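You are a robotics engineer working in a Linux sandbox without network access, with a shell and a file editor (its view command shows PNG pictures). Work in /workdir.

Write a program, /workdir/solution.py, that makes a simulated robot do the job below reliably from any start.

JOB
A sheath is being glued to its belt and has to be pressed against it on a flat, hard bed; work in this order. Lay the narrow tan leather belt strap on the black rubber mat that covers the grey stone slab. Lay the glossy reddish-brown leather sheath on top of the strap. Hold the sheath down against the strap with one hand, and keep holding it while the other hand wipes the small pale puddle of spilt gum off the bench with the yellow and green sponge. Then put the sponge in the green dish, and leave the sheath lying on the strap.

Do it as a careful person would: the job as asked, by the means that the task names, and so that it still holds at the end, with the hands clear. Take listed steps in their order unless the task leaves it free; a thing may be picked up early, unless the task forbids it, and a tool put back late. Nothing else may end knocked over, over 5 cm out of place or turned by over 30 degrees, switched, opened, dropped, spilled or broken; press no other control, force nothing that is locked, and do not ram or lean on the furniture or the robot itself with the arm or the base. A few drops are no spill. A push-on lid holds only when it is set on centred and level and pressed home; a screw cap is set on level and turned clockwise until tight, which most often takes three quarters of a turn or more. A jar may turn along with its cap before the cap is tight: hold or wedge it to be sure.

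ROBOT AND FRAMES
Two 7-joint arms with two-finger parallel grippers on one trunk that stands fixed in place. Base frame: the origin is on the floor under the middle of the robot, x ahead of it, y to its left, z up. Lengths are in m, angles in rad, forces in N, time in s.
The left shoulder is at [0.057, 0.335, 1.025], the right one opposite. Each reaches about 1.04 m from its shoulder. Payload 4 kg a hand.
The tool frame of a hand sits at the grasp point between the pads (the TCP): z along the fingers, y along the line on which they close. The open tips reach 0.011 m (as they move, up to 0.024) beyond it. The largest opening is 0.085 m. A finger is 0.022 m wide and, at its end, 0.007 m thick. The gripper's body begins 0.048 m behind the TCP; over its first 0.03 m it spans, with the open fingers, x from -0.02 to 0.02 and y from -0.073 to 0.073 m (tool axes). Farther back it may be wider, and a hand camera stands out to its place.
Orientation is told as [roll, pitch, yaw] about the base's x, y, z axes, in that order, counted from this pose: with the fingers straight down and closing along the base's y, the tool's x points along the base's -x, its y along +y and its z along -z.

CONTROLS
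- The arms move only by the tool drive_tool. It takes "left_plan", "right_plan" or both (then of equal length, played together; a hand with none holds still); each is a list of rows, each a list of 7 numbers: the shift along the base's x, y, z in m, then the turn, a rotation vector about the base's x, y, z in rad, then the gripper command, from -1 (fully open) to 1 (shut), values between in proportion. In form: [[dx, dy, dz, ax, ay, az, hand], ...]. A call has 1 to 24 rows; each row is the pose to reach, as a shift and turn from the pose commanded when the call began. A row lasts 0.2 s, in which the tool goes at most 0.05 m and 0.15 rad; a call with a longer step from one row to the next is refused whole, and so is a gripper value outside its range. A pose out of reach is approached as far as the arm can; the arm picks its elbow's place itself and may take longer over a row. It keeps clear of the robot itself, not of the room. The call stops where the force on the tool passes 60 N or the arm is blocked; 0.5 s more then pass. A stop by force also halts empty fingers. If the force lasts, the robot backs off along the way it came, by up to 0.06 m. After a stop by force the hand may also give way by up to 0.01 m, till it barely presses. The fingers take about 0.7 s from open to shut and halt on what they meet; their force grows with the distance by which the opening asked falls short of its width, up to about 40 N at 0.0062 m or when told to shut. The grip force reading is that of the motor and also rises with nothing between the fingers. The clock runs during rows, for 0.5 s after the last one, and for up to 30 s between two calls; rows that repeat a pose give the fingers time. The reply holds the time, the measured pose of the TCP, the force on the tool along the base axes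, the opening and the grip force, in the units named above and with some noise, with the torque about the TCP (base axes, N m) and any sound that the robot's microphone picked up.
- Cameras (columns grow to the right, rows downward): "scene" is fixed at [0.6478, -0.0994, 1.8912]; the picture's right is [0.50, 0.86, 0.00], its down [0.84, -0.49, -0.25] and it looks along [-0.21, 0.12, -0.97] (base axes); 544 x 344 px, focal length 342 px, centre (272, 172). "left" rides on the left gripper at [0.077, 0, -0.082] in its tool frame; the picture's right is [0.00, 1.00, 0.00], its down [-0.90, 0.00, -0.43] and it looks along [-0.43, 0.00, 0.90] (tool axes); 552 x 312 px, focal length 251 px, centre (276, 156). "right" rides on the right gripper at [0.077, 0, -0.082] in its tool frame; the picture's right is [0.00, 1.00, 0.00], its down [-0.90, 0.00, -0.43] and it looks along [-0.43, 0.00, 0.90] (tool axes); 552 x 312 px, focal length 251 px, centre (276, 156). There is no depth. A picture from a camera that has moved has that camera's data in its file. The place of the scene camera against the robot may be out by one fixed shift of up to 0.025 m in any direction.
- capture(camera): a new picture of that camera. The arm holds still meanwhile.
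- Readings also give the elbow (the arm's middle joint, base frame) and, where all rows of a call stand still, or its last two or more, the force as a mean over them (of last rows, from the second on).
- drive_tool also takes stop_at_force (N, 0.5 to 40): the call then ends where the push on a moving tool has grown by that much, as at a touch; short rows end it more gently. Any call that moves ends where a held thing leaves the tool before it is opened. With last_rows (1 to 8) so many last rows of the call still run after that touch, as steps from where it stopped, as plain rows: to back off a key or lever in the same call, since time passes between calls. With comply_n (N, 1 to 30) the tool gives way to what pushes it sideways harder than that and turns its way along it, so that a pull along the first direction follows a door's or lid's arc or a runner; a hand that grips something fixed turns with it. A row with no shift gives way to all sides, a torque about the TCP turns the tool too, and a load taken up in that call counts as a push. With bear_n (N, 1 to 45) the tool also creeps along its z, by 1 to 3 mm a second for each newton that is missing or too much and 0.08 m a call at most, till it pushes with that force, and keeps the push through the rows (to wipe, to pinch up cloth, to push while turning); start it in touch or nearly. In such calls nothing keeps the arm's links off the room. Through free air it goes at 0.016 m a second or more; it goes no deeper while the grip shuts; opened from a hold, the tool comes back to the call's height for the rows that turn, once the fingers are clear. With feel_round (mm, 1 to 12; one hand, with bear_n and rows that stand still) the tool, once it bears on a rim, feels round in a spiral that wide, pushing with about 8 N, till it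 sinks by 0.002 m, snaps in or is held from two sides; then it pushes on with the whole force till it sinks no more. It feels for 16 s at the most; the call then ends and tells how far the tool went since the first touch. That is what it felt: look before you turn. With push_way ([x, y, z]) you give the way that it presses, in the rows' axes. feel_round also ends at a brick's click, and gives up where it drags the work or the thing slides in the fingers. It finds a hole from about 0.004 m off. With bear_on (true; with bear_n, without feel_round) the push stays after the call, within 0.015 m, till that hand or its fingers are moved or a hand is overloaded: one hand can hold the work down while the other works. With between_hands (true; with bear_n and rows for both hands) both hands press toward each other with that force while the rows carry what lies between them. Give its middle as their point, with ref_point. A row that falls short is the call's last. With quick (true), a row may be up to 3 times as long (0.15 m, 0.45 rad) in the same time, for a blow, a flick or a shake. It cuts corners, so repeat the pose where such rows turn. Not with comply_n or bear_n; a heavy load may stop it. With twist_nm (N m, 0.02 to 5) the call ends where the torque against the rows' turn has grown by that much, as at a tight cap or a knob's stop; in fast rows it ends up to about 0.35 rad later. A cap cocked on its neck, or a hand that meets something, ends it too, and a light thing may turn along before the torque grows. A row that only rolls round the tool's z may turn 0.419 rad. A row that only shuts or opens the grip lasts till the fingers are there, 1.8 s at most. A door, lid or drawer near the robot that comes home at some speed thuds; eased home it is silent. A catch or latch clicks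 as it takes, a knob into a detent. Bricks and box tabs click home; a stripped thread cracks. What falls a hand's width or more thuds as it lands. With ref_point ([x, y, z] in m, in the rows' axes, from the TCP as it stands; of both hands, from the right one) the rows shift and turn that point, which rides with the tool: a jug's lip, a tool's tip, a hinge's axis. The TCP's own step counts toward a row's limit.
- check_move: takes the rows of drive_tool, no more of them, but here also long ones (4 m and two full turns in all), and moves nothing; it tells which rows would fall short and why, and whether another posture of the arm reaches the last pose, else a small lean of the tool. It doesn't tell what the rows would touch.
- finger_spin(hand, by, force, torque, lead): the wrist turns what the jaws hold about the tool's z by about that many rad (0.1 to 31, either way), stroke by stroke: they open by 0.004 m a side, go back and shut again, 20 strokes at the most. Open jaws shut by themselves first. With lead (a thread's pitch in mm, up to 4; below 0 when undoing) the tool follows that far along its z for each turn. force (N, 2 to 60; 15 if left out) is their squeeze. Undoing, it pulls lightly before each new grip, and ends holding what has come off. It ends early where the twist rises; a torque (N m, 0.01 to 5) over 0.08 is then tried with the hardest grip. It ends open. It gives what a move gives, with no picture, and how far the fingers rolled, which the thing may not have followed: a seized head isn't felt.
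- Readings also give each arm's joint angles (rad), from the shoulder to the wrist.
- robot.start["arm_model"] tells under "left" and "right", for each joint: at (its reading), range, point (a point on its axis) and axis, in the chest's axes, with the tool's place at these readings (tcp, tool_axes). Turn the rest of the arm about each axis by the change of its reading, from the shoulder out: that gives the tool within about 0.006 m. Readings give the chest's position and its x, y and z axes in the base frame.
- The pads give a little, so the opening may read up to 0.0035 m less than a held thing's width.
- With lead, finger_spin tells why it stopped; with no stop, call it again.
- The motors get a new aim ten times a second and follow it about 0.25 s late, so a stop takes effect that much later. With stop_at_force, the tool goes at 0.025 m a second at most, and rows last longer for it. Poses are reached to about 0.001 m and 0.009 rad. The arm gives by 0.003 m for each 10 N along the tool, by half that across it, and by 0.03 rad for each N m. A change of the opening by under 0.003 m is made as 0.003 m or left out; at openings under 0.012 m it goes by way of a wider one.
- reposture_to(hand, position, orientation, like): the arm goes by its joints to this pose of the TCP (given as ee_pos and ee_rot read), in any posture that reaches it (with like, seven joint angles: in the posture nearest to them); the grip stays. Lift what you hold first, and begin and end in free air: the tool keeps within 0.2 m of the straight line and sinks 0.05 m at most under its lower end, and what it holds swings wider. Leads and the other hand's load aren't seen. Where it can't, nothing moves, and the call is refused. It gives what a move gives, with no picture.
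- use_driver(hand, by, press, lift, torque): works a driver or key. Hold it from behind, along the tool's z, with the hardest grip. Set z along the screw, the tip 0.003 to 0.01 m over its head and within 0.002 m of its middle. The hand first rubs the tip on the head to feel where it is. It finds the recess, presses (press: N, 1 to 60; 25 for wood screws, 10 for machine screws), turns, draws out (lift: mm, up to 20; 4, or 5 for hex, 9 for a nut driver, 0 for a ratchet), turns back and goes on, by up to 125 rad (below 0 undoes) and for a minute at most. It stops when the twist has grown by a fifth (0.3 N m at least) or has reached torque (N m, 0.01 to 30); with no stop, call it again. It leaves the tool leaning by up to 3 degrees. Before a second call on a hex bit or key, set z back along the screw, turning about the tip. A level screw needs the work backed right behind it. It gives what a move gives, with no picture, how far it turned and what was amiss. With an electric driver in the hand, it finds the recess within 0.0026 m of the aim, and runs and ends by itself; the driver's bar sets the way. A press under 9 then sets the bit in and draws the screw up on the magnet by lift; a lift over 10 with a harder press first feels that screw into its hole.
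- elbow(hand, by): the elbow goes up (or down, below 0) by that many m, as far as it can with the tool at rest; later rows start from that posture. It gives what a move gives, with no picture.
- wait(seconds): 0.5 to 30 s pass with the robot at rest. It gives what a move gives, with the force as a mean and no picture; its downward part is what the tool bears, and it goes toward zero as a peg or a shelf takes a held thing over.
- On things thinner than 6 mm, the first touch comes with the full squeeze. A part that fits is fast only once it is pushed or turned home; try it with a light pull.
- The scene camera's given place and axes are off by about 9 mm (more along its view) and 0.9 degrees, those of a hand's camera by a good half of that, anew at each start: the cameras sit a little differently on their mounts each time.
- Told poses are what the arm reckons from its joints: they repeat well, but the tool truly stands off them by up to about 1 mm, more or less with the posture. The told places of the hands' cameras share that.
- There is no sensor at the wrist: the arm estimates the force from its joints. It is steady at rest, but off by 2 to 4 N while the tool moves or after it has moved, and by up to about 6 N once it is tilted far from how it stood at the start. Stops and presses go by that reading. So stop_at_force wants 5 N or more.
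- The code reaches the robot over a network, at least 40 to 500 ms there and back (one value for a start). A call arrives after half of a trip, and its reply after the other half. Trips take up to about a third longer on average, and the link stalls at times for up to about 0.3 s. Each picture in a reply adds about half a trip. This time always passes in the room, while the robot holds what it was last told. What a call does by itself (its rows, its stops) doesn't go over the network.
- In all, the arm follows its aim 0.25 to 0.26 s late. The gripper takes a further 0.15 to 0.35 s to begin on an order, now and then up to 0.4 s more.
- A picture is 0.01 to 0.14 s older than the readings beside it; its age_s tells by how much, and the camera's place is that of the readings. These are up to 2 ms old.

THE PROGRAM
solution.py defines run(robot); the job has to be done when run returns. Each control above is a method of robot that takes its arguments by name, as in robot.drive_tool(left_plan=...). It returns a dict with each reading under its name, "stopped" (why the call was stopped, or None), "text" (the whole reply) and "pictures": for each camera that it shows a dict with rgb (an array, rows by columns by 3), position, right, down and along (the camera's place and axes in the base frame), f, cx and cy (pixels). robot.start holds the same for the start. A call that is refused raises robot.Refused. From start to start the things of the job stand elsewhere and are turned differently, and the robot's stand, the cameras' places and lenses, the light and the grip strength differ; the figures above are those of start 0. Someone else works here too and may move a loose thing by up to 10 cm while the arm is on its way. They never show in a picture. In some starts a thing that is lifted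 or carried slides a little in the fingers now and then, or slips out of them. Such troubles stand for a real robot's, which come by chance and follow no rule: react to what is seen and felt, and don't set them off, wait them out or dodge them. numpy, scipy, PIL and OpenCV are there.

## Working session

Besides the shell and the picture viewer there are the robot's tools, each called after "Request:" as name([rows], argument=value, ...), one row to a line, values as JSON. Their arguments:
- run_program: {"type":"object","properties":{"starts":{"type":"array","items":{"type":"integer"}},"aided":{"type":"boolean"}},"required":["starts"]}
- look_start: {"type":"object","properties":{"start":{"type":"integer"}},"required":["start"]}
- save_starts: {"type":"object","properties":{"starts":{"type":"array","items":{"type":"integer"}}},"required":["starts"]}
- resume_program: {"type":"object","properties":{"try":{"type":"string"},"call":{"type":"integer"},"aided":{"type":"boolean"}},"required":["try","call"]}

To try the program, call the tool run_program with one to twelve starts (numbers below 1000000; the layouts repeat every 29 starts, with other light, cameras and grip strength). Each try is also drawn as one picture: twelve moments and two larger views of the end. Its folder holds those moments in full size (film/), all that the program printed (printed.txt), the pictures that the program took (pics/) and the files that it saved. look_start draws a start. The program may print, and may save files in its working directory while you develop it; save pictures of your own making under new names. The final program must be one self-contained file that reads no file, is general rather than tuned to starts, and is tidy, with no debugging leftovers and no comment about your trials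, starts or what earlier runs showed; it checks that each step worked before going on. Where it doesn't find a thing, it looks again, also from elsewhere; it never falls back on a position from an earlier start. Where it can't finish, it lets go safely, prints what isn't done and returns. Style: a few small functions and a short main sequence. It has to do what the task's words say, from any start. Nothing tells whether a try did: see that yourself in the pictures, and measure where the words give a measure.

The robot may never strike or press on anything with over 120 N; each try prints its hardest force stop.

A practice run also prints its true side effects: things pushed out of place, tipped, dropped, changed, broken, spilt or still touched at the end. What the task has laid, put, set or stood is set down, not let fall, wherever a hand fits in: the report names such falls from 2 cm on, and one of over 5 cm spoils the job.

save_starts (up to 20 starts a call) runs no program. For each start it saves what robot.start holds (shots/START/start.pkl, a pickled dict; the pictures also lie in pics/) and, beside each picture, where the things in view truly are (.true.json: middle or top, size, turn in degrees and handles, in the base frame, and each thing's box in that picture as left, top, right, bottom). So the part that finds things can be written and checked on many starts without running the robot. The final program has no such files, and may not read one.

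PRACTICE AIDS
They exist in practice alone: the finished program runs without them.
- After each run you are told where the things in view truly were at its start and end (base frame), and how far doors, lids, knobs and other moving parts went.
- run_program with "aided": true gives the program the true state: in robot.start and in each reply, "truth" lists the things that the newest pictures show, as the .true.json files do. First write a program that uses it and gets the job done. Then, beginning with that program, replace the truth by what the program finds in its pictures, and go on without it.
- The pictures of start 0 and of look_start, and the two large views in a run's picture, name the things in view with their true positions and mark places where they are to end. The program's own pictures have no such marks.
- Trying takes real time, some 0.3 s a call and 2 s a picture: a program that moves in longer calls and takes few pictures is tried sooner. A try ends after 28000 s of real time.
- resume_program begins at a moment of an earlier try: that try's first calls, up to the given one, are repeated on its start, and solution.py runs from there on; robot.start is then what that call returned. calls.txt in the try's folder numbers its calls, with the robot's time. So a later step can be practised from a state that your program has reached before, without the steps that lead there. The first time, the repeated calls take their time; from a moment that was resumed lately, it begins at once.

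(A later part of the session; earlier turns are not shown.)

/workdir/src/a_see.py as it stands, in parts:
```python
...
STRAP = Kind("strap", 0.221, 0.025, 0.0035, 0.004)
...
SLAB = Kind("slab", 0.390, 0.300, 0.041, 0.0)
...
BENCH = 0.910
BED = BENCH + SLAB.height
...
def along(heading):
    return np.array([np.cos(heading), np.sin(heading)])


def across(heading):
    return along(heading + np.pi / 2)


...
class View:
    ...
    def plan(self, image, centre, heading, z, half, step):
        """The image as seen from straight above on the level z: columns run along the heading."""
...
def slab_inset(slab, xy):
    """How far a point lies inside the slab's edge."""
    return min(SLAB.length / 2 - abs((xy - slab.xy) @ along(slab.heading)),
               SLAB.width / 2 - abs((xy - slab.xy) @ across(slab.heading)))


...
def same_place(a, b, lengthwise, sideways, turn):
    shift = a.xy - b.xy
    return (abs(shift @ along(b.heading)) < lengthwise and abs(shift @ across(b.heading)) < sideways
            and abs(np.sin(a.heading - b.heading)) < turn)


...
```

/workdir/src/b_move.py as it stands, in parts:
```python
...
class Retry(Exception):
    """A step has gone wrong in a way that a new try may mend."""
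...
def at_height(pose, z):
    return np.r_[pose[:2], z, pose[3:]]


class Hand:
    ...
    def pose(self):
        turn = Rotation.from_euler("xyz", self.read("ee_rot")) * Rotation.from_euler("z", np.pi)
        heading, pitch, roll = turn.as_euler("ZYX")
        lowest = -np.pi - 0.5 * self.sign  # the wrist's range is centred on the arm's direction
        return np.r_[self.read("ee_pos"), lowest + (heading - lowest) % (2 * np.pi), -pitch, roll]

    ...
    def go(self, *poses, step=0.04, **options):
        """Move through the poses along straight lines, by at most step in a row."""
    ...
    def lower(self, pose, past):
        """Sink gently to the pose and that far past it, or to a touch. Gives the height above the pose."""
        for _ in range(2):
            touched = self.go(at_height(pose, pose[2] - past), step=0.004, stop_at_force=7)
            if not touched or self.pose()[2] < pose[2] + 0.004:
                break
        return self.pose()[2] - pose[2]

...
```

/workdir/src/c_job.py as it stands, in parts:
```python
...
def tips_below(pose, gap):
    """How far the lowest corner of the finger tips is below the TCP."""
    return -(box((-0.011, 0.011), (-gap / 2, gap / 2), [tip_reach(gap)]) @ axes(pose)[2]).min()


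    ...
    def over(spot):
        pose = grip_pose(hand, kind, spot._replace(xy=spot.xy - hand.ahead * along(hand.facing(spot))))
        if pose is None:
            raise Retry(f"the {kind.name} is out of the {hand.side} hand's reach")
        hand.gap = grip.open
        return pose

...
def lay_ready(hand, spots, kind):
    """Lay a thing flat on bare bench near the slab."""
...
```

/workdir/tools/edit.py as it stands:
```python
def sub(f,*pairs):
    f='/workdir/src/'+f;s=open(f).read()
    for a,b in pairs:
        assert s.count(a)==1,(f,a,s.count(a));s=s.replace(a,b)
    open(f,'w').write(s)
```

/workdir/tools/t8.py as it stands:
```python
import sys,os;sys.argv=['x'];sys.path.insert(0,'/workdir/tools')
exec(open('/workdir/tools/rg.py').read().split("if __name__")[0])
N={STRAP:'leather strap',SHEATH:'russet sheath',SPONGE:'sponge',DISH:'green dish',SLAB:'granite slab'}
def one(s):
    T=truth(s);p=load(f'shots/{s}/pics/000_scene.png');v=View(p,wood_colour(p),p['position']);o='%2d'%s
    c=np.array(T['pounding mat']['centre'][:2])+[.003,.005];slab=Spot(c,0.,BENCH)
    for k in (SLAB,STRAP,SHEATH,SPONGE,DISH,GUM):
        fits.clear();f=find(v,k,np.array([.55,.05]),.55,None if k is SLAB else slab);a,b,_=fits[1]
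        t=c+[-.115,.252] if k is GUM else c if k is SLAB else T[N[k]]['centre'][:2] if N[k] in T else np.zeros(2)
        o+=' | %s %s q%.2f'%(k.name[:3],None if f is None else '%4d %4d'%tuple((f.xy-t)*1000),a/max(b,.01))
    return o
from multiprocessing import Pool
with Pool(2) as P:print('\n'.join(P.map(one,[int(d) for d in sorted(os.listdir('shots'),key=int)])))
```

```bash
cd /workdir; cat build.sh; cat src/a_see.py
```

```text
#!/bin/bash
cd /workdir; cat src/a_see.py src/b_move.py src/c_job.py > solution.py
[ "$1" = final ] || cat src/z_debug.py "${@:2}" >> solution.py
python3 -c "import ast;ast.parse(open('solution.py').read())"; wc -l solution.py
"""Lay the strap on the mat and the sheath on the strap, hold the sheath down with the right
hand while the left one wipes up the gum, and put the sponge in the dish.

A pose is [x, y, z, heading, lean, roll]. The heading is the way to the hand's camera; the
lean tips the fingers forward along the heading, the roll to its left.
"""
from collections import namedtuple
from itertools import product

import cv2
import numpy as np
from scipy.spatial.transform import Rotation

Kind = namedtuple("Kind", "name length width height corner")
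Spot = namedtuple("Spot", "xy heading level")  # level: the height of what a thing lies on

STRAP = Kind("strap", 0.221, 0.025, 0.0035, 0.004)
SHEATH = Kind("sheath", 0.217, 0.041, 0.017, 0.020)
SPONGE = Kind("sponge", 0.090, 0.060, 0.032, 0.008)
DISH = Kind("dish", 0.130, 0.130, 0.024, 0.065)
SLAB = Kind("slab", 0.390, 0.300, 0.041, 0.0)
GUM = Kind("gum", 0.046, 0.046, 0.0, 0.023)

# The openings to come down with, to ask for, and as read when held; the tips' height over the ground;
# the largest tilts; the height over the bench at which the thing is carried.
Grip = namedtuple("Grip", "open shut held clearance lean roll lift")
GRIPS = {STRAP: Grip(0.044, 0.0, 0.025, 0.0, 0.35, 0.0, 0.066),
         SHEATH: Grip(0.062, 0.0, 0.043, 0.0, 0.45, 0.0, 0.066),
         SPONGE: Grip(0.080, 0.040, 0.039, 0.010, 0.6, 0.35, 0.044)}

HOLD_FORCE = 15
WIPE_FORCE = 6
ARM_SPAN = 0.72  # from shoulder to wrist, with a little to spare
HOVER = 0.08  # the TCP's height over the ground from which the hand comes down on a thing
BENCH = 0.910
BED = BENCH + SLAB.height
FRONT = 0.40  # things on the bench lie farther ahead than this
WIDE = 0.085  # the largest opening
CAMERA_PLACE = np.array([0.077, 0, -0.082])  # of a hand's camera, in the tool frame
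CAMERA_AXES = np.array([[0, 1, 0], [-0.903, 0, -0.43], [-0.43, 0, 0.903]])


def along(heading):
    return np.array([np.cos(heading), np.sin(heading)])


def across(heading):
    return along(heading + np.pi / 2)


def ramp(value, zero, one):
    return np.clip((value - zero) / (one - zero), 0, 1)


def box(*spans):
    return np.array(list(product(*spans)))


def tip_reach(gap):
    """How far the finger tips stand out beyond the TCP at this opening."""
    return np.sqrt(0.057**2 - (gap / 2 - 0.006) ** 2) - 0.033


# ---------------------------------------------------------------- seeing

def colours(picture):
    """Log red/green, log green/blue and log brightness of each pixel."""
    log = np.log(cv2.GaussianBlur(np.float32(picture["rgb"]), (0, 0), 1.0) + 6)
    return np.dstack([log[..., 0] - log[..., 1], log[..., 1] - log[..., 2], log.mean(2)])


def wood_colour(picture):
    """The colour of the bench in this camera; all other colours are told against it."""
    pixels = colours(picture).reshape(-1, 3)
    warm = pixels[(abs(pixels[:, 0] - 0.35) < 0.25) & (abs(pixels[:, 1] - 0.5) < 0.32)]
    return np.median(warm[warm[:, 2] >= np.percentile(warm[:, 2], 35)], axis=0)


def hand_pixels(picture, points, mount):
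    """Where points in the tool frame show in the camera of that hand, shifted by mount."""
    d = (points - CAMERA_PLACE) @ CAMERA_AXES.T - mount
    return d[..., :2] / d[..., 2:] * picture["f"] + [picture["cx"] - 0.5, picture["cy"] - 0.5]


def hand_mask(picture, mount, gap, load=()):
    """The pixels that the fingers hide, and a load given by its corners in the tool frame."""
    y, tip = gap / 2, tip_reach(gap)
    finger = [box((-0.011, 0.011), (y, y + 0.007), (tip - 0.04, tip)),
              box((-0.011, 0.011), (y, y + 0.016), (tip - 0.05, tip - 0.014)),
              box((-0.02, 0.016), (y, 0.05 + y / 2), (-0.06, tip - 0.046))]
    mask = np.zeros(picture["rgb"].shape[:2], np.uint8)
    for corners, side in product([*finger, *load], (-1, 1)):
        pixels = hand_pixels(picture, corners * [1, side, 1], mount)
        cv2.fillConvexPoly(mask, cv2.convexHull(np.int32(pixels)), 1)
    return cv2.dilate(mask, np.ones((9, 9)))


def fit_mount(picture, gap):
    """The shift of a hand's camera that puts the pads' edges where they show against the wood.

    Gives the contrast along these edges and the shift, in the camera's axes."""
    y, tip = gap / 2, tip_reach(gap)
    corners = np.array([[0.011, y + 0.007, tip - 0.01], [0.011, y + 0.007, tip], [0.011, y, tip],
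                        [-0.011, y, tip], [-0.011, y, tip - 0.032]])
    edges = np.linspace(corners[:-1], corners[1:], 9)[1:-1]
    outward = 0.001 * np.array([[0, 1, 0], [0.8, 0, 1], [0, -0.5, 1], [-1, -0.7, 0]])
    rgb = cv2.GaussianBlur(np.float32(picture["rgb"]), (0, 0), 1.0)
    warm = rgb[..., 0] - rgb[..., 2]
    warm = ramp(warm, 0, np.percentile(warm, 75) + 10)
    best = np.zeros(3)
    for step, count in ((0.0015, 10), (0.0003, 6)):
        mounts = best + step * box(*[range(-count, count + 1)] * 3)
        contrast = -400 * (mounts**2).sum(1)
        for side, way in product((-1, 1), repeat=2):
            points = (edges + way * outward).reshape(-1, 3) * [1, side, 1]
            pixels = np.float32(hand_pixels(picture, points, mounts[:, None]))
            contrast += way * cv2.remap(warm, pixels, None, cv2.INTER_LINEAR, borderMode=cv2.BORDER_REPLICATE).mean(1) / 2
        best = mounts[contrast.argmax()]
    return contrast.max(), best


class View:
    """A picture, with its colours and the mask of what the hand does not hide in it."""

    def __init__(self, picture, wood, eye, hidden=None):
        self.picture, self.eye = picture, eye
        self.red, self.yellow, self.light = np.moveaxis(colours(picture) - wood, 2, 0)
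        self.seen = np.ones_like(self.red) if hidden is None else np.float32(hidden == 0)
        self.wood = ramp(abs(self.red - 0.02), 0.2, 0.15) * ramp(abs(self.yellow - 0.03), 0.3, 0.22) * ramp(self.light, -1.0, -0.8)

    def round_about(self, value, weight):
        """The weighted mean of a value within a few centimetres of each pixel."""
        sigma = 0.04 * self.picture["f"] / (self.eye[2] - BENCH)
        return cv2.GaussianBlur(value * weight, (0, 0), sigma) / (cv2.GaussianBlur(weight, (0, 0), sigma) + 1e-3)

    def against_wood(self, value):
        """A colour value less its mean on the wood round about, which follows light and shade."""
        return value - self.round_about(value, self.wood * self.seen)

    def likeness(self, kind, level=BENCH):
        """How much each pixel looks like that kind of thing, from 0 to 1."""
        red, yellow, light = self.red, self.yellow, self.light
        if kind is STRAP:
            pink = ramp(self.against_wood(red - 0.37 * yellow + 0.12 * light), 0.015, 0.045)
            alone = ramp(self.round_about(self.wood, self.seen), 0.6, 0.5) if level == BED else 0
            return self.wood * ramp(red, -0.09, -0.05) * np.maximum(pink, alone)
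        if kind is SHEATH:
            return ramp(red - 0.4 * yellow, 0.17, 0.3) * ramp(red, -0.02, 0.1)
        if kind is SPONGE:
            return ramp(red, -0.28, -0.42) * ramp(yellow - red, 0.3, 0.48)
        if kind is DISH:
            return np.maximum(ramp(red, -0.22, -0.36), 0.5 * ramp(red, -0.12, -0.2) * ramp(light, -0.3, 0))
        if kind is SLAB:
            return ramp(yellow, -0.25, -0.35) * ramp(light, 0.1, -0.1)
        pale = self.against_wood(yellow)
        return ramp(pale, -0.11, -0.2) * ramp(light, -0.7, -0.45) * ramp(red, -0.33, -0.25)

    def plan(self, image, centre, heading, z, half, step):
        """The image as seen from straight above on the level z: columns run along the heading."""
        p = self.picture
        lens = np.array([p["f"] * p["right"] + (p["cx"] - 0.5) * p["along"],
                         p["f"] * p["down"] + (p["cy"] - 0.5) * p["along"], p["along"]])
        u, v = along(heading) * step, across(heading) * step
        grid = np.array([[*u, 0], [*v, 0], np.array([*(centre - half * (u + v)), z]) - self.eye]).T
        return cv2.warpPerspective(np.float32(image), lens @ grid, (2 * half + 1,) * 2,
                                   flags=cv2.INTER_LINEAR | cv2.WARP_INVERSE_MAP)


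def outline(kind, step, margin=0.0):
    """A thing's footprint, grown by a margin, as a mask."""
    x, y = (np.arange(-(n := int((size / 2 + 0.02) / step)), n + 1) * step for size in kind[1:3])
    dx = abs(x)[None, :] - kind.length / 2 + kind.corner
    dy = abs(y)[:, None] - kind.width / 2 + kind.corner
    distance = np.hypot(dx.clip(0), dy.clip(0)) + np.maximum(dx, dy).clip(None, 0) - kind.corner
    return np.float32(ramp(distance - margin, step / 2, -step / 2))


def mean_over(image, mask):
    return cv2.filter2D(image, -1, mask / mask.sum(), borderType=cv2.BORDER_CONSTANT)


def best_fit(view, images, kind, near, radius, headings, step):
    """Slide a thing's outline over the view: it should be filled with its colour, its surround not.

    Gives the best fit's score, the share of it that is in sight, and its spot."""
    inside, around = outline(kind, step), outline(kind, step, 0.016) - outline(kind, step, 0.005)
    half = int((radius + kind.length / 2 + 0.02) / step)
    u, v = np.meshgrid(*[np.arange(-half, half + 1) * step] * 2)
    z = near.level + kind.height * (0.6 if kind is SHEATH else 1)
    fits = []
    for heading in headings:
        has, seen = (view.plan(image, near.xy, heading, z, half, step) for image in images)
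        share = mean_over(seen, inside)
        score = 2 * mean_over(has, inside) - share - (1 if kind is SLAB else 2) * mean_over(has, around)
        xy = near.xy + u[..., None] * along(heading) + v[..., None] * across(heading)
        allowed = (np.hypot(u, v) <= radius) & (xy[..., 0] > FRONT)
        best = np.unravel_index(np.where(allowed, score - min(0.15 / radius, 1.2) * np.hypot(u, v), -9).argmax(), u.shape)
        fits.append((score[best], share[best], Spot(xy[best], heading, near.level)))
    return max(fits, key=lambda fit: fit[0])


def find(view, kind, near, radius, slab=None):
    """The spot of a thing within that radius of a point, on the bench or on the slab, or None."""
    best, found, turned = 0, None, kind.length > kind.width
    for level in (BENCH, BED) if slab and kind in GRIPS else (BENCH,):
        like = view.likeness(kind, level)
        telling = np.maximum(like, view.wood) if kind in (SHEATH, DISH, SLAB) else 1  # gloss or a thing on top tells nothing
        images = like * view.seen, telling * view.seen
        headings = np.radians(np.arange(-90, 90, 5)) if turned else [0.0]
        *_, rough = best_fit(view, images, kind, Spot(near, 0, level), radius, headings, 0.004)
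        headings = rough.heading + np.radians(np.arange(-4, 4.1, 0.5)) if turned else [0.0]
        score, share, spot = best_fit(view, images, kind, rough, 0.015, headings, 0.002 if kind is SLAB else 0.001)
        inset = slab_inset(slab, spot.xy) if slab and kind is not SLAB else -1
        if share > 0.28 and score > max(0.3 * share, best) and (inset > 0 if level == BED else inset < 0.02):
            best, found = score, spot
    return found


def slab_inset(slab, xy):
    """How far a point lies inside the slab's edge."""
    return min(SLAB.length / 2 - abs((xy - slab.xy) @ along(slab.heading)),
               SLAB.width / 2 - abs((xy - slab.xy) @ across(slab.heading)))


def leans(spot, slab):
    """Whether a long thing juts so far over the slab's edge that its outer end may be down on the bench."""
    ends = [slab_inset(slab, spot.xy + way * STRAP.length / 2 * along(spot.heading)) for way in (-1, 1)]
    return max(ends) > -0.01 and min(ends) < -0.04


def same_place(a, b, lengthwise, sideways, turn):
    shift = a.xy - b.xy
    return (abs(shift @ along(b.heading)) < lengthwise and abs(shift @ across(b.heading)) < sideways
            and abs(np.sin(a.heading - b.heading)) < turn)


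def abreast(spot, xy):
    """The spot, slid along its heading till it is abreast of a point."""
    return spot._replace(xy=spot.xy + along(spot.heading) * ((xy - spot.xy) @ along(spot.heading)))


def in_line(seen, laid):
    """A seen spot, set on the line along which the hand has laid the thing if the two agree.

    The fingers centre what they lay, which tells its line better than a camera does."""
    return abreast(laid, seen.xy) if same_place(seen, laid, 0.05, 0.007, 0.05) else seen


def clear_spot(view, bare, wish, width):
    """The spot nearest to the wished one where a strip of that width has only bare pixels under it."""
    half, step = 80, 0.004
    u, v = np.meshgrid(*[np.arange(-half, half + 1) * step] * 2)
    strip = np.ones((int(width / step) | 1, int((STRAP.length + 0.04) / step) | 1), np.float32)
    share = mean_over(view.plan(bare * view.seen, wish.xy, wish.heading, wish.level, half, step), strip)
    best = (share - 0.3 * np.hypot(u, v)).argmax()
    return wish._replace(xy=wish.xy + u.flat[best] * along(wish.heading) + v.flat[best] * across(wish.heading))
```

```bash
cd /workdir; cat src/b_move.py; cat src/c_job.py
```

```text
# ---------------------------------------------------------------- moving

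class Unfinished(Exception):
    """A step can't be done."""


class Retry(Exception):
    """A step has gone wrong in a way that a new try may mend."""


def axes(pose):
    """The tool's axes in the base frame, as columns."""
    return Rotation.from_euler("ZYX", [pose[3], -pose[4], pose[5]]).as_matrix() * [1, -1, -1]


def at_height(pose, z):
    return np.r_[pose[:2], z, pose[3:]]


class Hand:
    """One arm with its gripper and camera."""

    def __init__(self, robot, side, readings):
        self.robot, self.side, self.readings = robot, side, readings
        self.sign = 1 if side == "left" else -1
        self.shoulder = np.array([0.06, 0.334 * self.sign, 1.025])
        self.gap = WIDE
        self.load = None  # the kind of thing held
        self.hang = 0.0  # how far its underside is below the TCP
        self.ahead = 0.0  # how far its middle is ahead of the TCP
        self.misses = 0  # grasps that have failed in a row
        self.wood = wood_colour(robot.start["pictures"][side])
        self.contrast, self.mount = fit_mount(robot.start["pictures"][side], WIDE)

    def read(self, name):
        return np.array(self.readings[f"{self.side}_{name}"])

    def pose(self):
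        turn = Rotation.from_euler("xyz", self.read("ee_rot")) * Rotation.from_euler("z", np.pi)
        heading, pitch, roll = turn.as_euler("ZYX")
        lowest = -np.pi - 0.5 * self.sign  # the wrist's range is centred on the arm's direction
        return np.r_[self.read("ee_pos"), lowest + (heading - lowest) % (2 * np.pi), -pitch, roll]

    def facing(self, spot):
        """The spot's heading or its reverse: the one that points away from the shoulder."""
        away = np.arctan2(*(spot.xy - self.shoulder[:2])[::-1])
        return away + (spot.heading - away + np.pi / 2) % np.pi - np.pi / 2

    def stretch(self, pose):
        """From the shoulder to the wrist at that pose."""
        return pose[:3] - 0.31 * axes(pose)[:, 2] - self.shoulder

    def reaches(self, pose):
        return np.linalg.norm(self.stretch(pose)) < ARM_SPAN

    def within_reach(self, pose):
        """The pose, drawn toward the shoulder as far as needed."""
        while not self.reaches(pose):
            pose = pose - np.r_[0.01 * self.stretch(pose)[:2], 0, 0, 0, 0]
        return pose

    def drive(self, path, **options):
        """Play a list of poses. Tells whether a touch that was asked for has ended it."""
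        for first in range(0, len(path), 22):
            now = path[first - 1] if first else self.pose()
            rows = [[*(pose[:3] - now[:3]), *Rotation.from_matrix(axes(pose) @ axes(now).T).as_rotvec(),
                     1 - 2 * self.gap / WIDE] for pose in path[first:first + 22]]
            self.readings.update(self.robot.drive_tool(**{f"{self.side}_plan": np.array(rows).tolist()}, **options))
            stopped = self.readings["stopped"]
            if self.load and not self.grips(self.load):
                name, self.load = self.load.name, None
                raise Retry(f"the {name} has slipped from the fingers")
            if stopped and "stop_at_force" in options and "as was asked" in stopped:
                return True
            if stopped:
                raise Retry(stopped)
        if np.linalg.norm(self.pose()[:3] - path[-1][:3]) > 0.025:
            raise Retry(f"the {self.side} hand has fallen short")
        return False

    def go(self, *poses, step=0.04, **options):
        """Move through the poses along straight lines, by at most step in a row."""
        path = [self.pose()]
        for pose in poses:
            change = pose - path[-1]
            rows = max(np.linalg.norm(change[:3]) / step, np.linalg.norm(change[3:], 1) / 0.13)
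            path += list(np.linspace(path[-1], pose, int(rows) + 2)[1:])
        return self.drive(path[1:], **options)

    def set_gap(self, gap):
        self.gap = gap
        self.drive([self.pose()] * 2)

    def grips(self, kind):
        return self.read("grasp_force") > 3 and abs(self.read("finger_gap") - GRIPS[kind].held) < 0.009

    def grasp(self, kind):
        """Close the fingers. Tells whether they hold that kind of thing."""
        self.set_gap(GRIPS[kind].shut)
        self.load = kind if self.grips(kind) else None
        return self.load is kind

    def rise(self, z):
        pose = self.pose()
        if pose[2] < z - 0.005:
            self.go(self.within_reach(at_height(pose, z)), step=0.02)

    def lower(self, pose, past):
        """Sink gently to the pose and that far past it, or to a touch. Gives the height above the pose."""
        for _ in range(2):
            touched = self.go(at_height(pose, pose[2] - past), step=0.004, stop_at_force=7)
            if not touched or self.pose()[2] < pose[2] + 0.004:
                break
        return self.pose()[2] - pose[2]

    def park(self):
        self.rise(1.06)
        self.go(np.array([0.37, 0.48 if self.side == "left" else -0.25, 1.16, 0, 0, 0]))

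    def look(self):
        self.readings.update(self.robot.capture(camera=self.side))
        picture, gap, load = self.readings["pictures"][self.side], self.read("finger_gap"), []
        if self.load:
            length, width, height = np.array(self.load[1:4]) + [0.03, 0.015, 0.006]
            corners = box((self.ahead - length / 2, self.ahead + length / 2), (0, width / 2), (-self.hang, height - self.hang))
            load = [corners @ axes([0, 0, 0, 0, self.pose()[4], 0])]
        elif gap > 0.04:
            self.contrast, self.mount = max(fit_mount(picture, gap), (self.contrast, self.mount), key=lambda fit: fit[0])
        eye = self.read("ee_pos") + axes(self.pose()) @ (CAMERA_PLACE + self.mount @ CAMERA_AXES)
        self.view = View(picture, self.wood, eye, hand_mask(picture, self.mount, gap, load))
        return self.view


# ---------------------------------------------------------------- handling things

def guesses(hand, spots, kind):
    """Places to look for a thing: where it last was, where the scene camera shows it, then all along the bench."""
    if kind in spots:
        yield spots[kind]
        if not hand.load:
            hand.park()
    picture = hand.robot.capture(camera="scene")["pictures"]["scene"]
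    spot = find(View(picture, wood_colour(picture), picture["position"]), kind, np.array([0.55, 0.05]), 0.55, spots.get(SLAB))
    if spot:
        yield spot
    for y, x in product((0.1, 0.35, -0.05) if hand.side == "left" else (0.0, -0.25, 0.22), (0.52, 0.68)):
        yield Spot(np.array([x, y]), 0.0, BENCH)


def look_down(hand, spot, height=0.19):
    """Take a picture from above a spot, past the load, or from as near as the arm reaches."""
    heading, lean = hand.facing(spot), hand.pose()[4] if hand.load else 0.42
    hand.rise(BED + 0.06)
    hand.gap = hand.gap if hand.load else WIDE
    x, y = spot.xy - 0.05 * along(heading) + (0.1 * across(heading) if hand.load else 0)
    y = max(y, hand.readings["right_ee_pos"][1] + 0.22) if hand.side == "left" else y
    hand.go(hand.within_reach(np.array([x, y, spot.level + height, heading, lean, 0])))
    return hand.look()


def locate(hand, spots, kind):
    """Find a thing with the hand's camera and note its spot."""
    for guess in guesses(hand, spots, kind):
        for _ in range(2):
            spot = find(look_down(hand, guess, 0.28 if kind is SLAB else 0.19), kind, guess.xy, 0.25, spots.get(SLAB))
            if spot is None:
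                break
            if same_place(spot, guess, 0.07, 0.07, 0.4):
                spots[kind] = spot
                return spot
            guess = spot
    raise Unfinished(f"the {kind.name} is not to be found")


def close_in(hand, spots, kind, pose_for):
    """Go to the pose for a thing's spot and look at it again, till it lies where it was expected."""
    for _ in range(4):
        expected = spots[kind]
        hand.go(pose_for(expected), step=0.03)
        spot = find(hand.look(), kind, expected.xy, 0.13, spots[SLAB])
        if spot and same_place(spot, expected, 0.025, 0.012, 0.15):
            return abreast(spot, expected.xy)  # from so near, its ends don't both show
        spots[kind] = spot or expected
        if not (spot and hand.load):
            locate(hand, spots, kind)
    raise Retry(f"the {kind.name} does not stay in one place")


def carry_height(hand, level=BENCH):
    """The TCP's height at which the load just clears what lies in its way."""
    return hand.hang + max(BENCH + GRIPS[hand.load].lift, level + 0.022)


def grip_pose(hand, kind, spot):
    """The most upright pose over a thing's middle that the hand reaches, or None."""
    grip = GRIPS[kind]
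    leans, rolls = np.arange(0, grip.lean + 0.01, 0.025), np.arange(-grip.roll, grip.roll + 0.01, 0.025)
    for lean, roll in sorted(product(leans, rolls), key=lambda tilt: tilt[0] ** 2 + 12 * tilt[1] ** 2):
        pose = np.r_[spot.xy, spot.level + HOVER, hand.facing(spot), lean, roll]
        if hand.reaches(pose):
            return pose


def tips_below(pose, gap):
    """How far the lowest corner of the finger tips is below the TCP."""
    return -(box((-0.011, 0.011), (-gap / 2, gap / 2), [tip_reach(gap)]) @ axes(pose)[2]).min()


def pick(hand, spots, kind):
    """Take a thing by its middle, or after a miss nearer to one end, and lift it."""
    def over(spot):
        pose = grip_pose(hand, kind, spot._replace(xy=spot.xy - hand.ahead * along(hand.facing(spot))))
        if pose is None:
            raise Retry(f"the {kind.name} is out of the {hand.side} hand's reach")
        hand.gap = grip.open
        return pose

    grip = GRIPS[kind]
    hand.ahead = kind.length * (0, 0.25, -0.25)[hand.misses % 3]
    spot = close_in(hand, spots, kind, over)
    above = over(spot)
    hand.go(above)
    seat = at_height(above, spot.level + tips_below(above, grip.held) + grip.clearance)
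    if grip.clearance:
        hand.lower(seat, 0)
    else:  # a flat thing: feel for what it lies on, and allow for the tips growing as they close
        growth = tips_below(above, grip.held) - tips_below(above, grip.open)
        high = hand.lower(seat, growth + 0.01) + growth
        hand.go(at_height(hand.pose(), seat[2] + high + 0.0003))
    last_seen = find(hand.look(), kind, spot.xy, 0.11, spots[SLAB])
    if last_seen and not same_place(last_seen, spot, 0.03, 0.015, 0.3):
        raise Retry(f"the {kind.name} has been moved")
    hand.hang = hand.pose()[2] - (BENCH if leans(spot, spots[SLAB]) else spot.level)
    hand.misses = 0 if hand.grasp(kind) else hand.misses + 1
    if hand.misses:
        raise Retry(f"the fingers have missed the {kind.name}")
    hand.rise(carry_height(hand, spot.level))


def carry_pose(hand, spot, aside=0.0):
    """The pose that holds the load level over a spot, or that far to the left of it."""
    heading = hand.facing(spot)
    xy = spot.xy + aside * across(heading) - hand.ahead * along(heading)
    return np.r_[xy, carry_height(hand, spot.level), heading, hand.pose()[4], 0]


def release(hand):
    """Open the fingers till they are clear of what they hold, and draw them up."""
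    gap = WIDE if hand.load is SPONGE else min(WIDE, max(hand.read("finger_gap") + 0.016, 0.03))
    hand.load = None
    hand.set_gap(gap)
    hand.rise(hand.pose()[2] + 0.045)


def set_down(hand, spots, spot):
    """Carry the load over a spot, lower it till it rests there, and let go."""
    kind, above = hand.load, carry_pose(hand, spot)
    hand.go(above, step=0.03)
    if hand.lower(at_height(above, spot.level + hand.hang), max(0.015, hand.hang - 0.02)) > 0.014:
        raise Retry(f"the {kind.name} has met something on its way down")
    spots[kind] = spot
    release(hand)
    if kind is SPONGE and hand.grasp(kind):
        raise Retry("the sponge has clung to a finger")


def lay_ready(hand, spots, kind):
    """Lay a thing flat on bare bench near the slab."""
    wish = Spot(spots[SLAB].xy + [-0.08, SLAB.width / 2 + 0.18], 0.0, BENCH)
    view = look_down(hand, wish, 0.24)
    ready = clear_spot(view, view.wood * (1 - view.likeness(GUM)), wish, 0.10)
    if not hand.load:
        pick(hand, spots, kind)
    set_down(hand, spots, ready)
    hand.park()


def fetch(right, left, spots, kind):
    """Get a thing into the right hand. It is first laid ready if it lies too far off, or askew on the slab's edge."""
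    if right.load:
        return
    if left.load or grip_pose(right, kind, locate(right, spots, kind)) is None:
        right.park()
        lay_ready(left, spots, kind)
    elif leans(spots[kind], spots[SLAB]):
        lay_ready(right, spots, kind)
    pick(right, spots, kind)


def bring_in(right, slab):
    """Carry the load end first along the slab's near part, till it has room to turn over the mat."""
    lane, pose = slab.xy[0] - 0.08, right.pose()
    if slab_inset(slab, pose[:2]) < 0:
        gate = np.array([lane, slab.xy[1] + (SLAB.width + right.load.length) / 2])
        pose = carry_pose(right, Spot(gate, slab.heading + np.pi / 2, BED))
    right.go(pose, np.r_[[lane, slab.xy[1] - 0.05] - right.ahead * along(pose[3]), pose[2:]], step=0.03)


def persist(step, hands, *arguments):
    """Do a step; after a mishap, clear the hands and begin it anew."""
    for _ in range(12):
        try:
            return step(*arguments)
        except Retry as mishap:
            print(f"trying again: {mishap}")
            for hand in hands:
                if hand.load:
                    hand.rise(carry_height(hand))
                elif hand.pose()[2] < 1.08:
                    release(hand)
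            if len(hands) == 2 and not hands[0].load:
                hands[0].park()
    raise Unfinished("too many tries have failed")


# ---------------------------------------------------------------- the job

def lay_strap(right, left, spots):
    """Lay the strap on a bare part of the mat, near its middle."""
    if "bed" not in spots:
        slab = locate(right, spots, SLAB)
        bare = right.view.likeness(SLAB) * ramp(right.view.red, -0.4, -0.3)
        spots["bed"] = clear_spot(right.view, bare, Spot(slab.xy - [0.02, 0.02], slab.heading, BED), 0.16)
    fetch(right, left, spots, STRAP)
    bring_in(right, spots[SLAB])
    set_down(right, spots, spots["bed"])
    strap = locate(right, spots, STRAP)
    if not same_place(strap, spots["bed"], 0.035, 0.02, 0.2):
        raise Retry("the strap does not lie where it should")
    spots[STRAP] = in_line(strap, spots["bed"])


def sheath_on_strap(right, spots):
    return same_place(locate(right, spots, SHEATH), spots[STRAP], 0.03, 0.007, 0.07)


def lay_sheath(right, left, spots):
    """Lay the sheath along the strap, middle on middle."""
    fetch(right, left, spots, SHEATH)
    bring_in(right, spots[SLAB])
    laid = spots[STRAP]
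    strap = spots[STRAP] = in_line(close_in(right, spots, STRAP, lambda spot: carry_pose(right, spot, -0.07)), laid)
    set_down(right, spots, strap._replace(level=strap.level + STRAP.height))
    if not sheath_on_strap(right, spots):
        raise Retry("the sheath does not lie on the strap")


def hold_sheath(right, spots):
    """Press on the sheath's middle with the shut fingers, and keep the push on."""
    sheath = in_line(spots[SHEATH], spots[STRAP])
    top = np.r_[sheath.xy, BED + STRAP.height + SHEATH.height + tip_reach(0), right.facing(sheath), 0, 0]
    right.gap = 0.0
    right.go(at_height(top, top[2] + 0.04))
    right.set_gap(0.0)
    if abs(right.lower(top, 0.01)) > 0.007:
        raise Retry("the fingers have missed the sheath's top")
    right.drive([right.pose()] * 8, bear_n=HOLD_FORCE, bear_on=True)


def keep_holding(right):
    """Make sure that the hand still presses."""
    for _ in range(3):
        right.readings.update(right.robot.wait(seconds=0.5))
        if right.read("contact_force")[2] > 0.6 * HOLD_FORCE:
            return
        right.drive([right.pose()] * 8, bear_n=HOLD_FORCE, bear_on=True)
    raise Unfinished("the sheath can't be held down")


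def gum_left(left, gum):
    """Look from the side at the puddle's place. Gives the middle of what is left of it, or None."""
    left.rise(carry_height(left))
    left.go(carry_pose(left, gum, 0.11), step=0.03)
    view, half, step = left.look(), 52, 0.001
    thick = view.likeness(GUM) * (view.against_wood(view.yellow) < -0.22) * view.seen
    pale = view.plan(thick, gum.xy, 0.0, BENCH, half, step) > 0.5
    rows, columns = np.nonzero(cv2.morphologyEx(np.uint8(pale), cv2.MORPH_OPEN, np.ones((3, 3))))
    if len(rows) > 25:
        return gum._replace(xy=gum.xy + (np.array([columns.mean(), rows.mean()]) - half) * step)


def wipe_gum(right, left, spots):
    """Wipe to and fro over the puddle, alongside the slab, till none of it shows."""
    if GUM not in spots:
        locate(left, spots, DISH)
        locate(left, spots, GUM)
    if not left.load:
        locate(left, spots, SPONGE)
        pick(left, spots, SPONGE)
    rest = gum = spots[GUM]._replace(heading=spots[SLAB].heading)
    for _ in range(4):
        keep_holding(right)
        above = carry_pose(left, rest)
        left.go(above, step=0.03)
        left.lower(at_height(above, BENCH + left.hang), 0.012)
        start = left.pose()
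        strokes = [(0.035, 0), (-0.025, -0.012), (0.035, -0.012), (-0.025, 0.012), (0.035, 0.012), (0, 0)]
        left.go(*(start + np.r_[a * along(start[3]) + b * across(start[3]), 0, 0, 0, 0] for a, b in strokes * 2),
                step=0.016, bear_n=WIPE_FORCE, push_way=[0, 0, -1])
        rest = gum_left(left, gum)
        if rest is None:
            return
    print("not done in full: some gum still shows")


def stow_sponge(left, spots):
    """Set the sponge down in the middle of the dish."""
    if not left.load:
        locate(left, spots, SPONGE)
        pick(left, spots, SPONGE)
    dish = close_in(left, spots, DISH, lambda spot: carry_pose(left, spot, -0.1))
    set_down(left, spots, dish._replace(level=dish.level + 0.004))
    dish = locate(left, spots, DISH)
    sponge = find(left.view, SPONGE, dish.xy, 0.1)
    if sponge is None or np.linalg.norm(sponge.xy - dish.xy) > 0.02:
        raise Retry("the sponge does not lie in the dish")


def leave_sheath(right, spots):
    """Take the hand off the sheath, and see that it stays on the strap."""
    right.rise(right.pose()[2] + 0.06)
    if not sheath_on_strap(right, spots):
        raise Unfinished("the sheath has shifted on the strap")


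def clear_hands(hands):
    """Set down whatever is still held, and draw both hands back."""
    for hand in hands:
        try:
            if hand.load:
                hand.lower(at_height(hand.pose(), BENCH + hand.hang), 0.015)
                release(hand)
            hand.park()
        except (Retry, hand.robot.Refused) as trouble:
            print(f"the {hand.side} hand could not be drawn back: {trouble}")


def run(robot):
    readings, spots = dict(robot.start), {}
    left, right = Hand(robot, "left", readings), Hand(robot, "right", readings)
    steps = [("clear the view", [], left.park),
             ("lay the strap on the mat", [left, right], lay_strap, right, left, spots),
             ("lay the sheath on the strap", [left, right], lay_sheath, right, left, spots),
             ("hold the sheath down", [right], hold_sheath, right, spots),
             ("wipe up the gum", [left], wipe_gum, right, left, spots),
             ("put the sponge in the dish", [left], stow_sponge, left, spots),
             ("leave the sheath on the strap", [right], leave_sheath, right, spots)]
    try:
        while steps:
            _, hands, step, *arguments = steps[0]
            persist(step, hands, *arguments)
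            steps.pop(0)
    except (Unfinished, Retry, robot.Refused) as trouble:
        print(f"stopped, as {trouble}; not done: {', '.join(step[0] for step in steps)}")
    clear_hands([left, right])
```

```bash
cd /workdir; cat src/z_debug.py src/x_drop.py src/x_drag.py; cat tools/edit.py tools/f.sh tools/sum.py; ls runs | tail -30
```

```text
# ---- development only
import json as _json
np.set_printoptions(precision=3,suppress=True,linewidth=200)
_N={'strap':'leather strap','sheath':'russet sheath','sponge':'sponge','dish':'green dish','slab':'granite slab'}
_T={};_log=open('log.txt','w');_n=[0]
def _p(*a): print(*a,file=_log,flush=True)
class _Spy:
    def __init__(s,r): s._r=r;s.start=r.start;s.Refused=r.Refused
    def __getattr__(s,k):
        def f(**kw):
            r=getattr(s._r,k)(**kw);_n[0]+=1
            for t in r.get('truth',[]) or []:_T[t['name']]=t
            if k=='drive_tool':
                h='left' if 'left_plan' in kw else 'right'
                _p(_n[0],'t%.0f'%r['time_s'],h[0],len(kw[h+'_plan']),np.array(r[h+'_ee_pos']).round(4).tolist(),'rot',np.round(r[h+'_ee_rot'],2).tolist(),'F',r[h+'_contact_force'],'gap',r[h+'_finger_gap'],r[h+'_grasp_force'],('hold%.0f'%r['right_contact_force'][2] if 'right_still pressing with' in r else ''),(r['stopped'] or '').replace('the force on the tool changed by as much as was asked; the commanded pose now lies on the row\'s line, as far along as the tool got','touch')[:150])
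            elif k=='capture': _p(_n[0],'capture',kw['camera'])
            return r
        return f
_find=find;_fit=best_fit;_fits=[]
def best_fit(*a):
    r=_fit(*a);_fits.append(r);return r
import pickle as _pk
def find(view,kind,near,radius,slab=None):
    _fits.clear();f=_find(view,kind,near,radius,slab);o=''
    t=_T.get(_N.get(kind.name))
    _pk.dump(dict(args=view._args,kind=kind.name,near=near,radius=radius,slab=slab and tuple(slab),truth=t,found=f and tuple(f)),open('find_%03d_%s.pkl'%(_n[0],kind.name),'wb'))
    if kind in (GUM,SPONGE) and f:
        g=view.plan(view.against_wood(view.yellow) if kind is GUM else view.yellow-view.red,f.xy,0,BENCH+kind.height,10,.001);o='col %.2f '%np.median(g)
    if t and f:
        if 'yaw' in t:h=np.radians(t['yaw'])
        else:
            q=np.array(t['corners']);e=max(q[1]-q[0],q[2]-q[1],key=lambda v:np.hypot(*v[:2]));h=np.arctan2(e[1],e[0])
        if kind is DISH:h=0
        d=(f.xy-t['centre'][:2])*1000;o+='ERR %.1f %.1f %.1f'%(d@along(f.heading),d@across(f.heading),(np.degrees(f.heading-h)+90)%180-90)
    if t:o+=' true %s tilt %s'%(t['centre'],t.get('tilt'))
    _p('   FIND',kind.name,'scene' if view.picture['rgb'].shape[0]==344 else 'hand',None if f is None else '%s %.0f %.3f'%(f.xy,np.degrees(f.heading),f.level),' '.join('q%.2f/%.2f'%(a/max(b,.01),b) for a,b,_ in _fits[1::2]),o)
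    return f
_vi=View.__init__
def _vinit(s,*a): _vi(s,*a);s._args=a
View.__init__=_vinit
_gl=gum_left
def gum_left(left,gum):
    r=_gl(left,gum);v=left.view;a=v.plan(v.against_wood(v.yellow)*v.seen,gum.xy,0,BENCH,70,.001)
    _pk.dump(dict(args=v._args,gum=tuple(gum)),open('gum_%03d.pkl'%_n[0],'wb'))
    _p('   GUMLEFT',r,'min %.2f'%cv2.blur(a[18:-18,18:-18],(3,3)).min());return r
_run=run
def run(robot): _run(_Spy(robot))
# development only: let go of the load on purpose somewhere along the carry, to practise picking it up again
_drive=Hand.drive;_st={}
def _d(s,path,**o):
    if 'rng' not in _st:
        _st['rng']=np.random.default_rng(int(abs(s.robot.start['pictures']['scene']['rgb'].astype(int).sum())));_st['left']={k:_DROPS[k.name] for k in GRIPS}
    if not s.load: _st['n']=None
    elif _st['left'][s.load] and 'stop_at_force' not in o and 'bear_n' not in o:
        if _st.get('n') is None: _st['n']=int(_st['rng'].integers(*_SPAN[s.load.name]))
        if len(path)>_st['n']:
            k=_st['n'];_st['left'][s.load]-=1;_st['n']=None
            if k>0:_drive(s,path[:k],**o)
            _p('   DROP',s.load.name,s.pose());s.gap=min(WIDE,GRIPS[s.load].held+0.03)
            return _drive(s,(path[k:k+2]+[path[min(k+1,len(path)-1)]]*3),**o)
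        _st['n']-=len(path)
    return _drive(s,path,**o)
Hand.drive=_d
_DROPS={'strap':2,'sheath':2,'sponge':1};_SPAN={'strap':(13,26),'sheath':(13,26),'sponge':(4,34)}
def _mk(robot,side):
    h=Hand.__new__(Hand);h.robot,h.side,h.readings=robot,side,dict(robot.start)
    h.sign=1 if side=='left' else -1;h.shoulder=np.array([0.06,0.334*h.sign,1.025]);h.gap=WIDE;h.load=None;h.hang=h.ahead=0;h.misses=0
    h.contrast,h.mount=0,np.zeros(3);return h
def _exp(robot):
    h=_mk(robot,'right');robot.capture(camera='scene');
    def tr(n):
        robot.capture(camera='scene');robot.capture(camera='right');t=_T[n];print(n,t['centre'],t.get('yaw'),t.get('tilt'),[ (k,_T[k]['centre']) for k in _T if 'pack' in k or k=='russet sheath']);return t
    for f in (4,8):
        h.go(at_height(h.pose(),1.1));t=tr('leather strap')
        level=BED if t['centre'][2]>.94 else BENCH
        spot=Spot(np.array(t['centre'][:2]),np.radians(t['yaw']),level);p=grip_pose(h,STRAP,spot);h.gap=0;h.go(p);h.set_gap(0)
        print('high',h.lower(at_height(p,level+.0035+tips_below(p,0)),.01))
        h.go(h.pose()-np.r_[0.03*across(p[3]),0,0,0,0],step=0.006,bear_n=f,push_way=[0,0,-1]);print(h.pose(),h.read('contact_force'))
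        h.rise(1.05);h.gap=WIDE;tr('leather strap')
def run(robot): _exp(_Spy(robot))
def sub(f,*pairs):
    f='/workdir/src/'+f;s=open(f).read()
    for a,b in pairs:
        assert s.count(a)==1,(f,a,s.count(a));s=s.replace(a,b)
    open(f,'w').write(s)
grep -v "capture\| l 1 \[0.3[67]" $1/log.txt | sed 's/ tilt None//; s/stopped in row//; s/(right hand)//; s/; the commanded.*//; s/rot \[[^,]*, [^,]*,/h/; s/gap 0.0/g/' | cut -c1-130
import sys,re,glob
for run in sys.argv[1:]:
    print('==',run,'|',open(run+'/printed.txt').read().strip().replace('\n',' / ')[:400])
    for l in open(run+'/log.txt'):
        if 'FIND' not in l: 
            if 'stopped' in l and 'touch' not in l: print('  ',l[:200].strip())
            continue
        m=re.search(r'ERR (\S+) (\S+) (\S+)',l);hand=' hand ' in l
        q=max(float(a) for a in re.findall(r'q(-?[\d.]+)/',l))
        c=re.search(r'col (\S+)',l)
        if 'None' in l.split('true')[0] or q<0.5 or (m and hand and (abs(float(m[1]))>12 or abs(float(m[2]))>4.5 or abs(float(m[3]))>2.5)) or (c and abs(float(c[1]))<(0.27 if 'gum' in l else 0.6)): print(l.rstrip()[:150])
012_start16
013_start16
014_start14
014_start15
014_start16
014_start19
014_start21
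014_start24
014_start3
014_start9
015_start1
015_start15
015_start2
015_start24
015_start4
015_start5
016_start10
016_start11
016_start12
016_start6
016_start7
016_start8
017_start13
017_start17
017_start18
017_start22
017_start23
017_start8
018_start23
019_start24
```

```bash
cd /workdir; cp -r src /tmp/src_019; cat > /tmp/e.py <<'EOF'
import sys; sys.path.insert(0,'/workdir/tools')
from edit import sub
sub('a_see.py',
('''        inset = slab_inset(slab, spot.xy) if slab and kind is not SLAB else -1
        if share > 0.28 and score > max(0.3 * share, best) and (inset > 0 if level == BED else inset < 0.02):
''','''        ends = end_insets(slab, kind, spot) if slab and kind is not SLAB else [-1]
        if share > 0.28 and score > max(0.3 * share, best) and (max(ends) > 0.02 if level == BED else min(ends) < 0.02):
'''),
('''def leans(spot, slab):
    """Whether a long thing juts so far over the slab's edge that its outer end may be down on the bench."""
    ends = [slab_inset(slab, spot.xy + way * STRAP.length / 2 * along(spot.heading)) for way in (-1, 1)]
    return max(ends) > -0.01 and min(ends) < -0.04
''','''def end_insets(slab, kind, spot):
    return [slab_inset(slab, spot.xy + way * kind.length / 2 * along(spot.heading)) for way in (-1, 1)]


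def leans(slab, kind, spot):
    """Whether a thing juts so far over the slab's edge that its outer end may be down on the bench."""
    ends = end_insets(slab, kind, spot)
    return max(ends) > -0.01 and min(ends) < -0.04
'''))
sub('c_job.py',
('''def pick(hand, spots, kind):
''','''def drag_clear(hand, view, kind, spot):
    """Press the shut fingers on a flat thing and draw it over the bench, toward its barer side."""
    bare = view.plan(view.wood * view.seen, spot.xy, spot.heading, BENCH, 20, 0.004)
    way = np.sign(bare[21:].sum() - bare[:20].sum()) * across(spot.heading)
    hand.lower(at_height(hand.pose(), BENCH + kind.height + tips_below(hand.pose(), 0)), 0.005)
    hand.go(hand.pose() + np.r_[0.03 * way, 0, 0, 0, 0], step=0.006, bear_n=8, push_way=[0, 0, -1])


def pick(hand, spots, kind):
'''),
('''    above = over(spot)
    hand.go(above)
    seat = at_height(above, spot.level + tips_below(above, grip.held) + grip.clearance)
    if grip.clearance:
        hand.lower(seat, 0)
''','''    view, above, leaning = hand.view, over(spot), leans(spots[SLAB], kind, spot)
    ground = BENCH if leaning else spot.level
    hand.go(above)
    seat = at_height(above, ground + tips_below(above, grip.held) + grip.clearance)
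    if grip.clearance:
        high = hand.lower(seat, 0)
'''),
('''    if last_seen and not same_place(last_seen, spot, 0.03, 0.015, 0.3):
''','''    if last_seen and not leaning and not same_place(last_seen, spot, 0.03, 0.015, 0.3):
'''),
('''    hand.hang = hand.pose()[2] - (BENCH if leans(spot, spots[SLAB]) else spot.level)
''','''    hand.hang = hand.pose()[2] - ground
'''),
('''    if hand.misses:
        raise Retry(f"the fingers have missed the {kind.name}")
''','''    if hand.misses:
        if high > 0.006 and spot.level == BENCH and not (leaning or grip.clearance):  # a finger stood on a neighbour
            drag_clear(hand, view, kind, spot)
        raise Retry(f"the fingers have missed the {kind.name}")
'''),
('''    """Get a thing into the right hand. It is first laid ready if it lies too far off, or askew on the slab's edge."""
''','''    """Get a thing into the right hand. If it lies too far off, the left hand first lays it ready."""
'''),
('''    elif leans(spots[kind], spots[SLAB]):
        lay_ready(right, spots, kind)
''',''))
EOF
python3 /tmp/e.py; ./build.sh dev; python3 tools/t8.py | tail -8
```

```text
775 solution.py
21 | sla   -8    7 q0.98 | str    0   14 q0.83 | she    0   15 q0.87 | spo   -2    8 q1.00 | dis    0   19 q1.00 | gum   -9    8 q0.79
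22 | sla    9    0 q0.91 | str   10   -9 q0.73 | she    4   -7 q0.75 | spo    7  -10 q0.92 | dis    7   -9 q0.99 | gum    7  -12 q0.77
23 | sla   -5   17 q0.97 | str   -5   24 q0.68 | she  -11   23 q0.81 | spo   -4   20 q0.98 | dis   -8   26 q0.99 | gum  -11   19 q0.74
24 | sla  -14  -23 q0.73 | str   -6  -15 q0.73 | she  -10  -11 q0.77 | spo   -5  -20 q0.98 | dis   -4   -2 q0.96 | gum  -14  -19 q0.79
25 | sla   13    9 q0.97 | str   12    9 q0.80 | she    5   10 q0.83 | spo   11    7 q0.97 | dis    6   16 q1.00 | gum    7    5 q0.75
26 | sla   11    1 q0.97 | str   10    2 q0.72 | she    5    3 q0.70 | spo   10    1 q0.96 | dis    7    7 q0.99 | gum    7   -1 q0.76
27 | sla   29   -4 q0.97 | str   30   -4 q0.82 | she   30   -2 q0.83 | spo   29   -4 q0.98 | dis   29   -5 q0.99 | gum   27   -7 q0.80
28 | sla   -1    5 q0.97 | str    1    6 q0.85 | she   -5    7 q0.85 | spo    0    5 q0.99 | dis   -2    9 q1.00 | gum   -4    1 q0.78
```

```bash
cd /workdir; cat runs/017_start23/printed.txt; ./build.sh dev src/x_drop.py
```

```text
trying again: stopped in row 2 (right hand): the held thing left the tool; the commanded pose is now the measured one
trying again: the fingers have missed the strap
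trying again: the fingers have missed the strap
trying again: the fingers have missed the strap
trying again: the fingers have missed the strap
trying again: the fingers have missed the strap
trying again: the fingers have missed the strap
trying again: the fingers have missed the strap
trying again: the fingers have missed the strap
trying again: the fingers have missed the strap
trying again: the fingers have missed the strap
trying again: the fingers have missed the strap
stopped, as too many tries have failed; not done: lay the strap on the mat, lay the sheath on the strap, hold the sheath down, wipe up the gum, put the sponge in the dish, leave the sheath on the strap
792 solution.py
```

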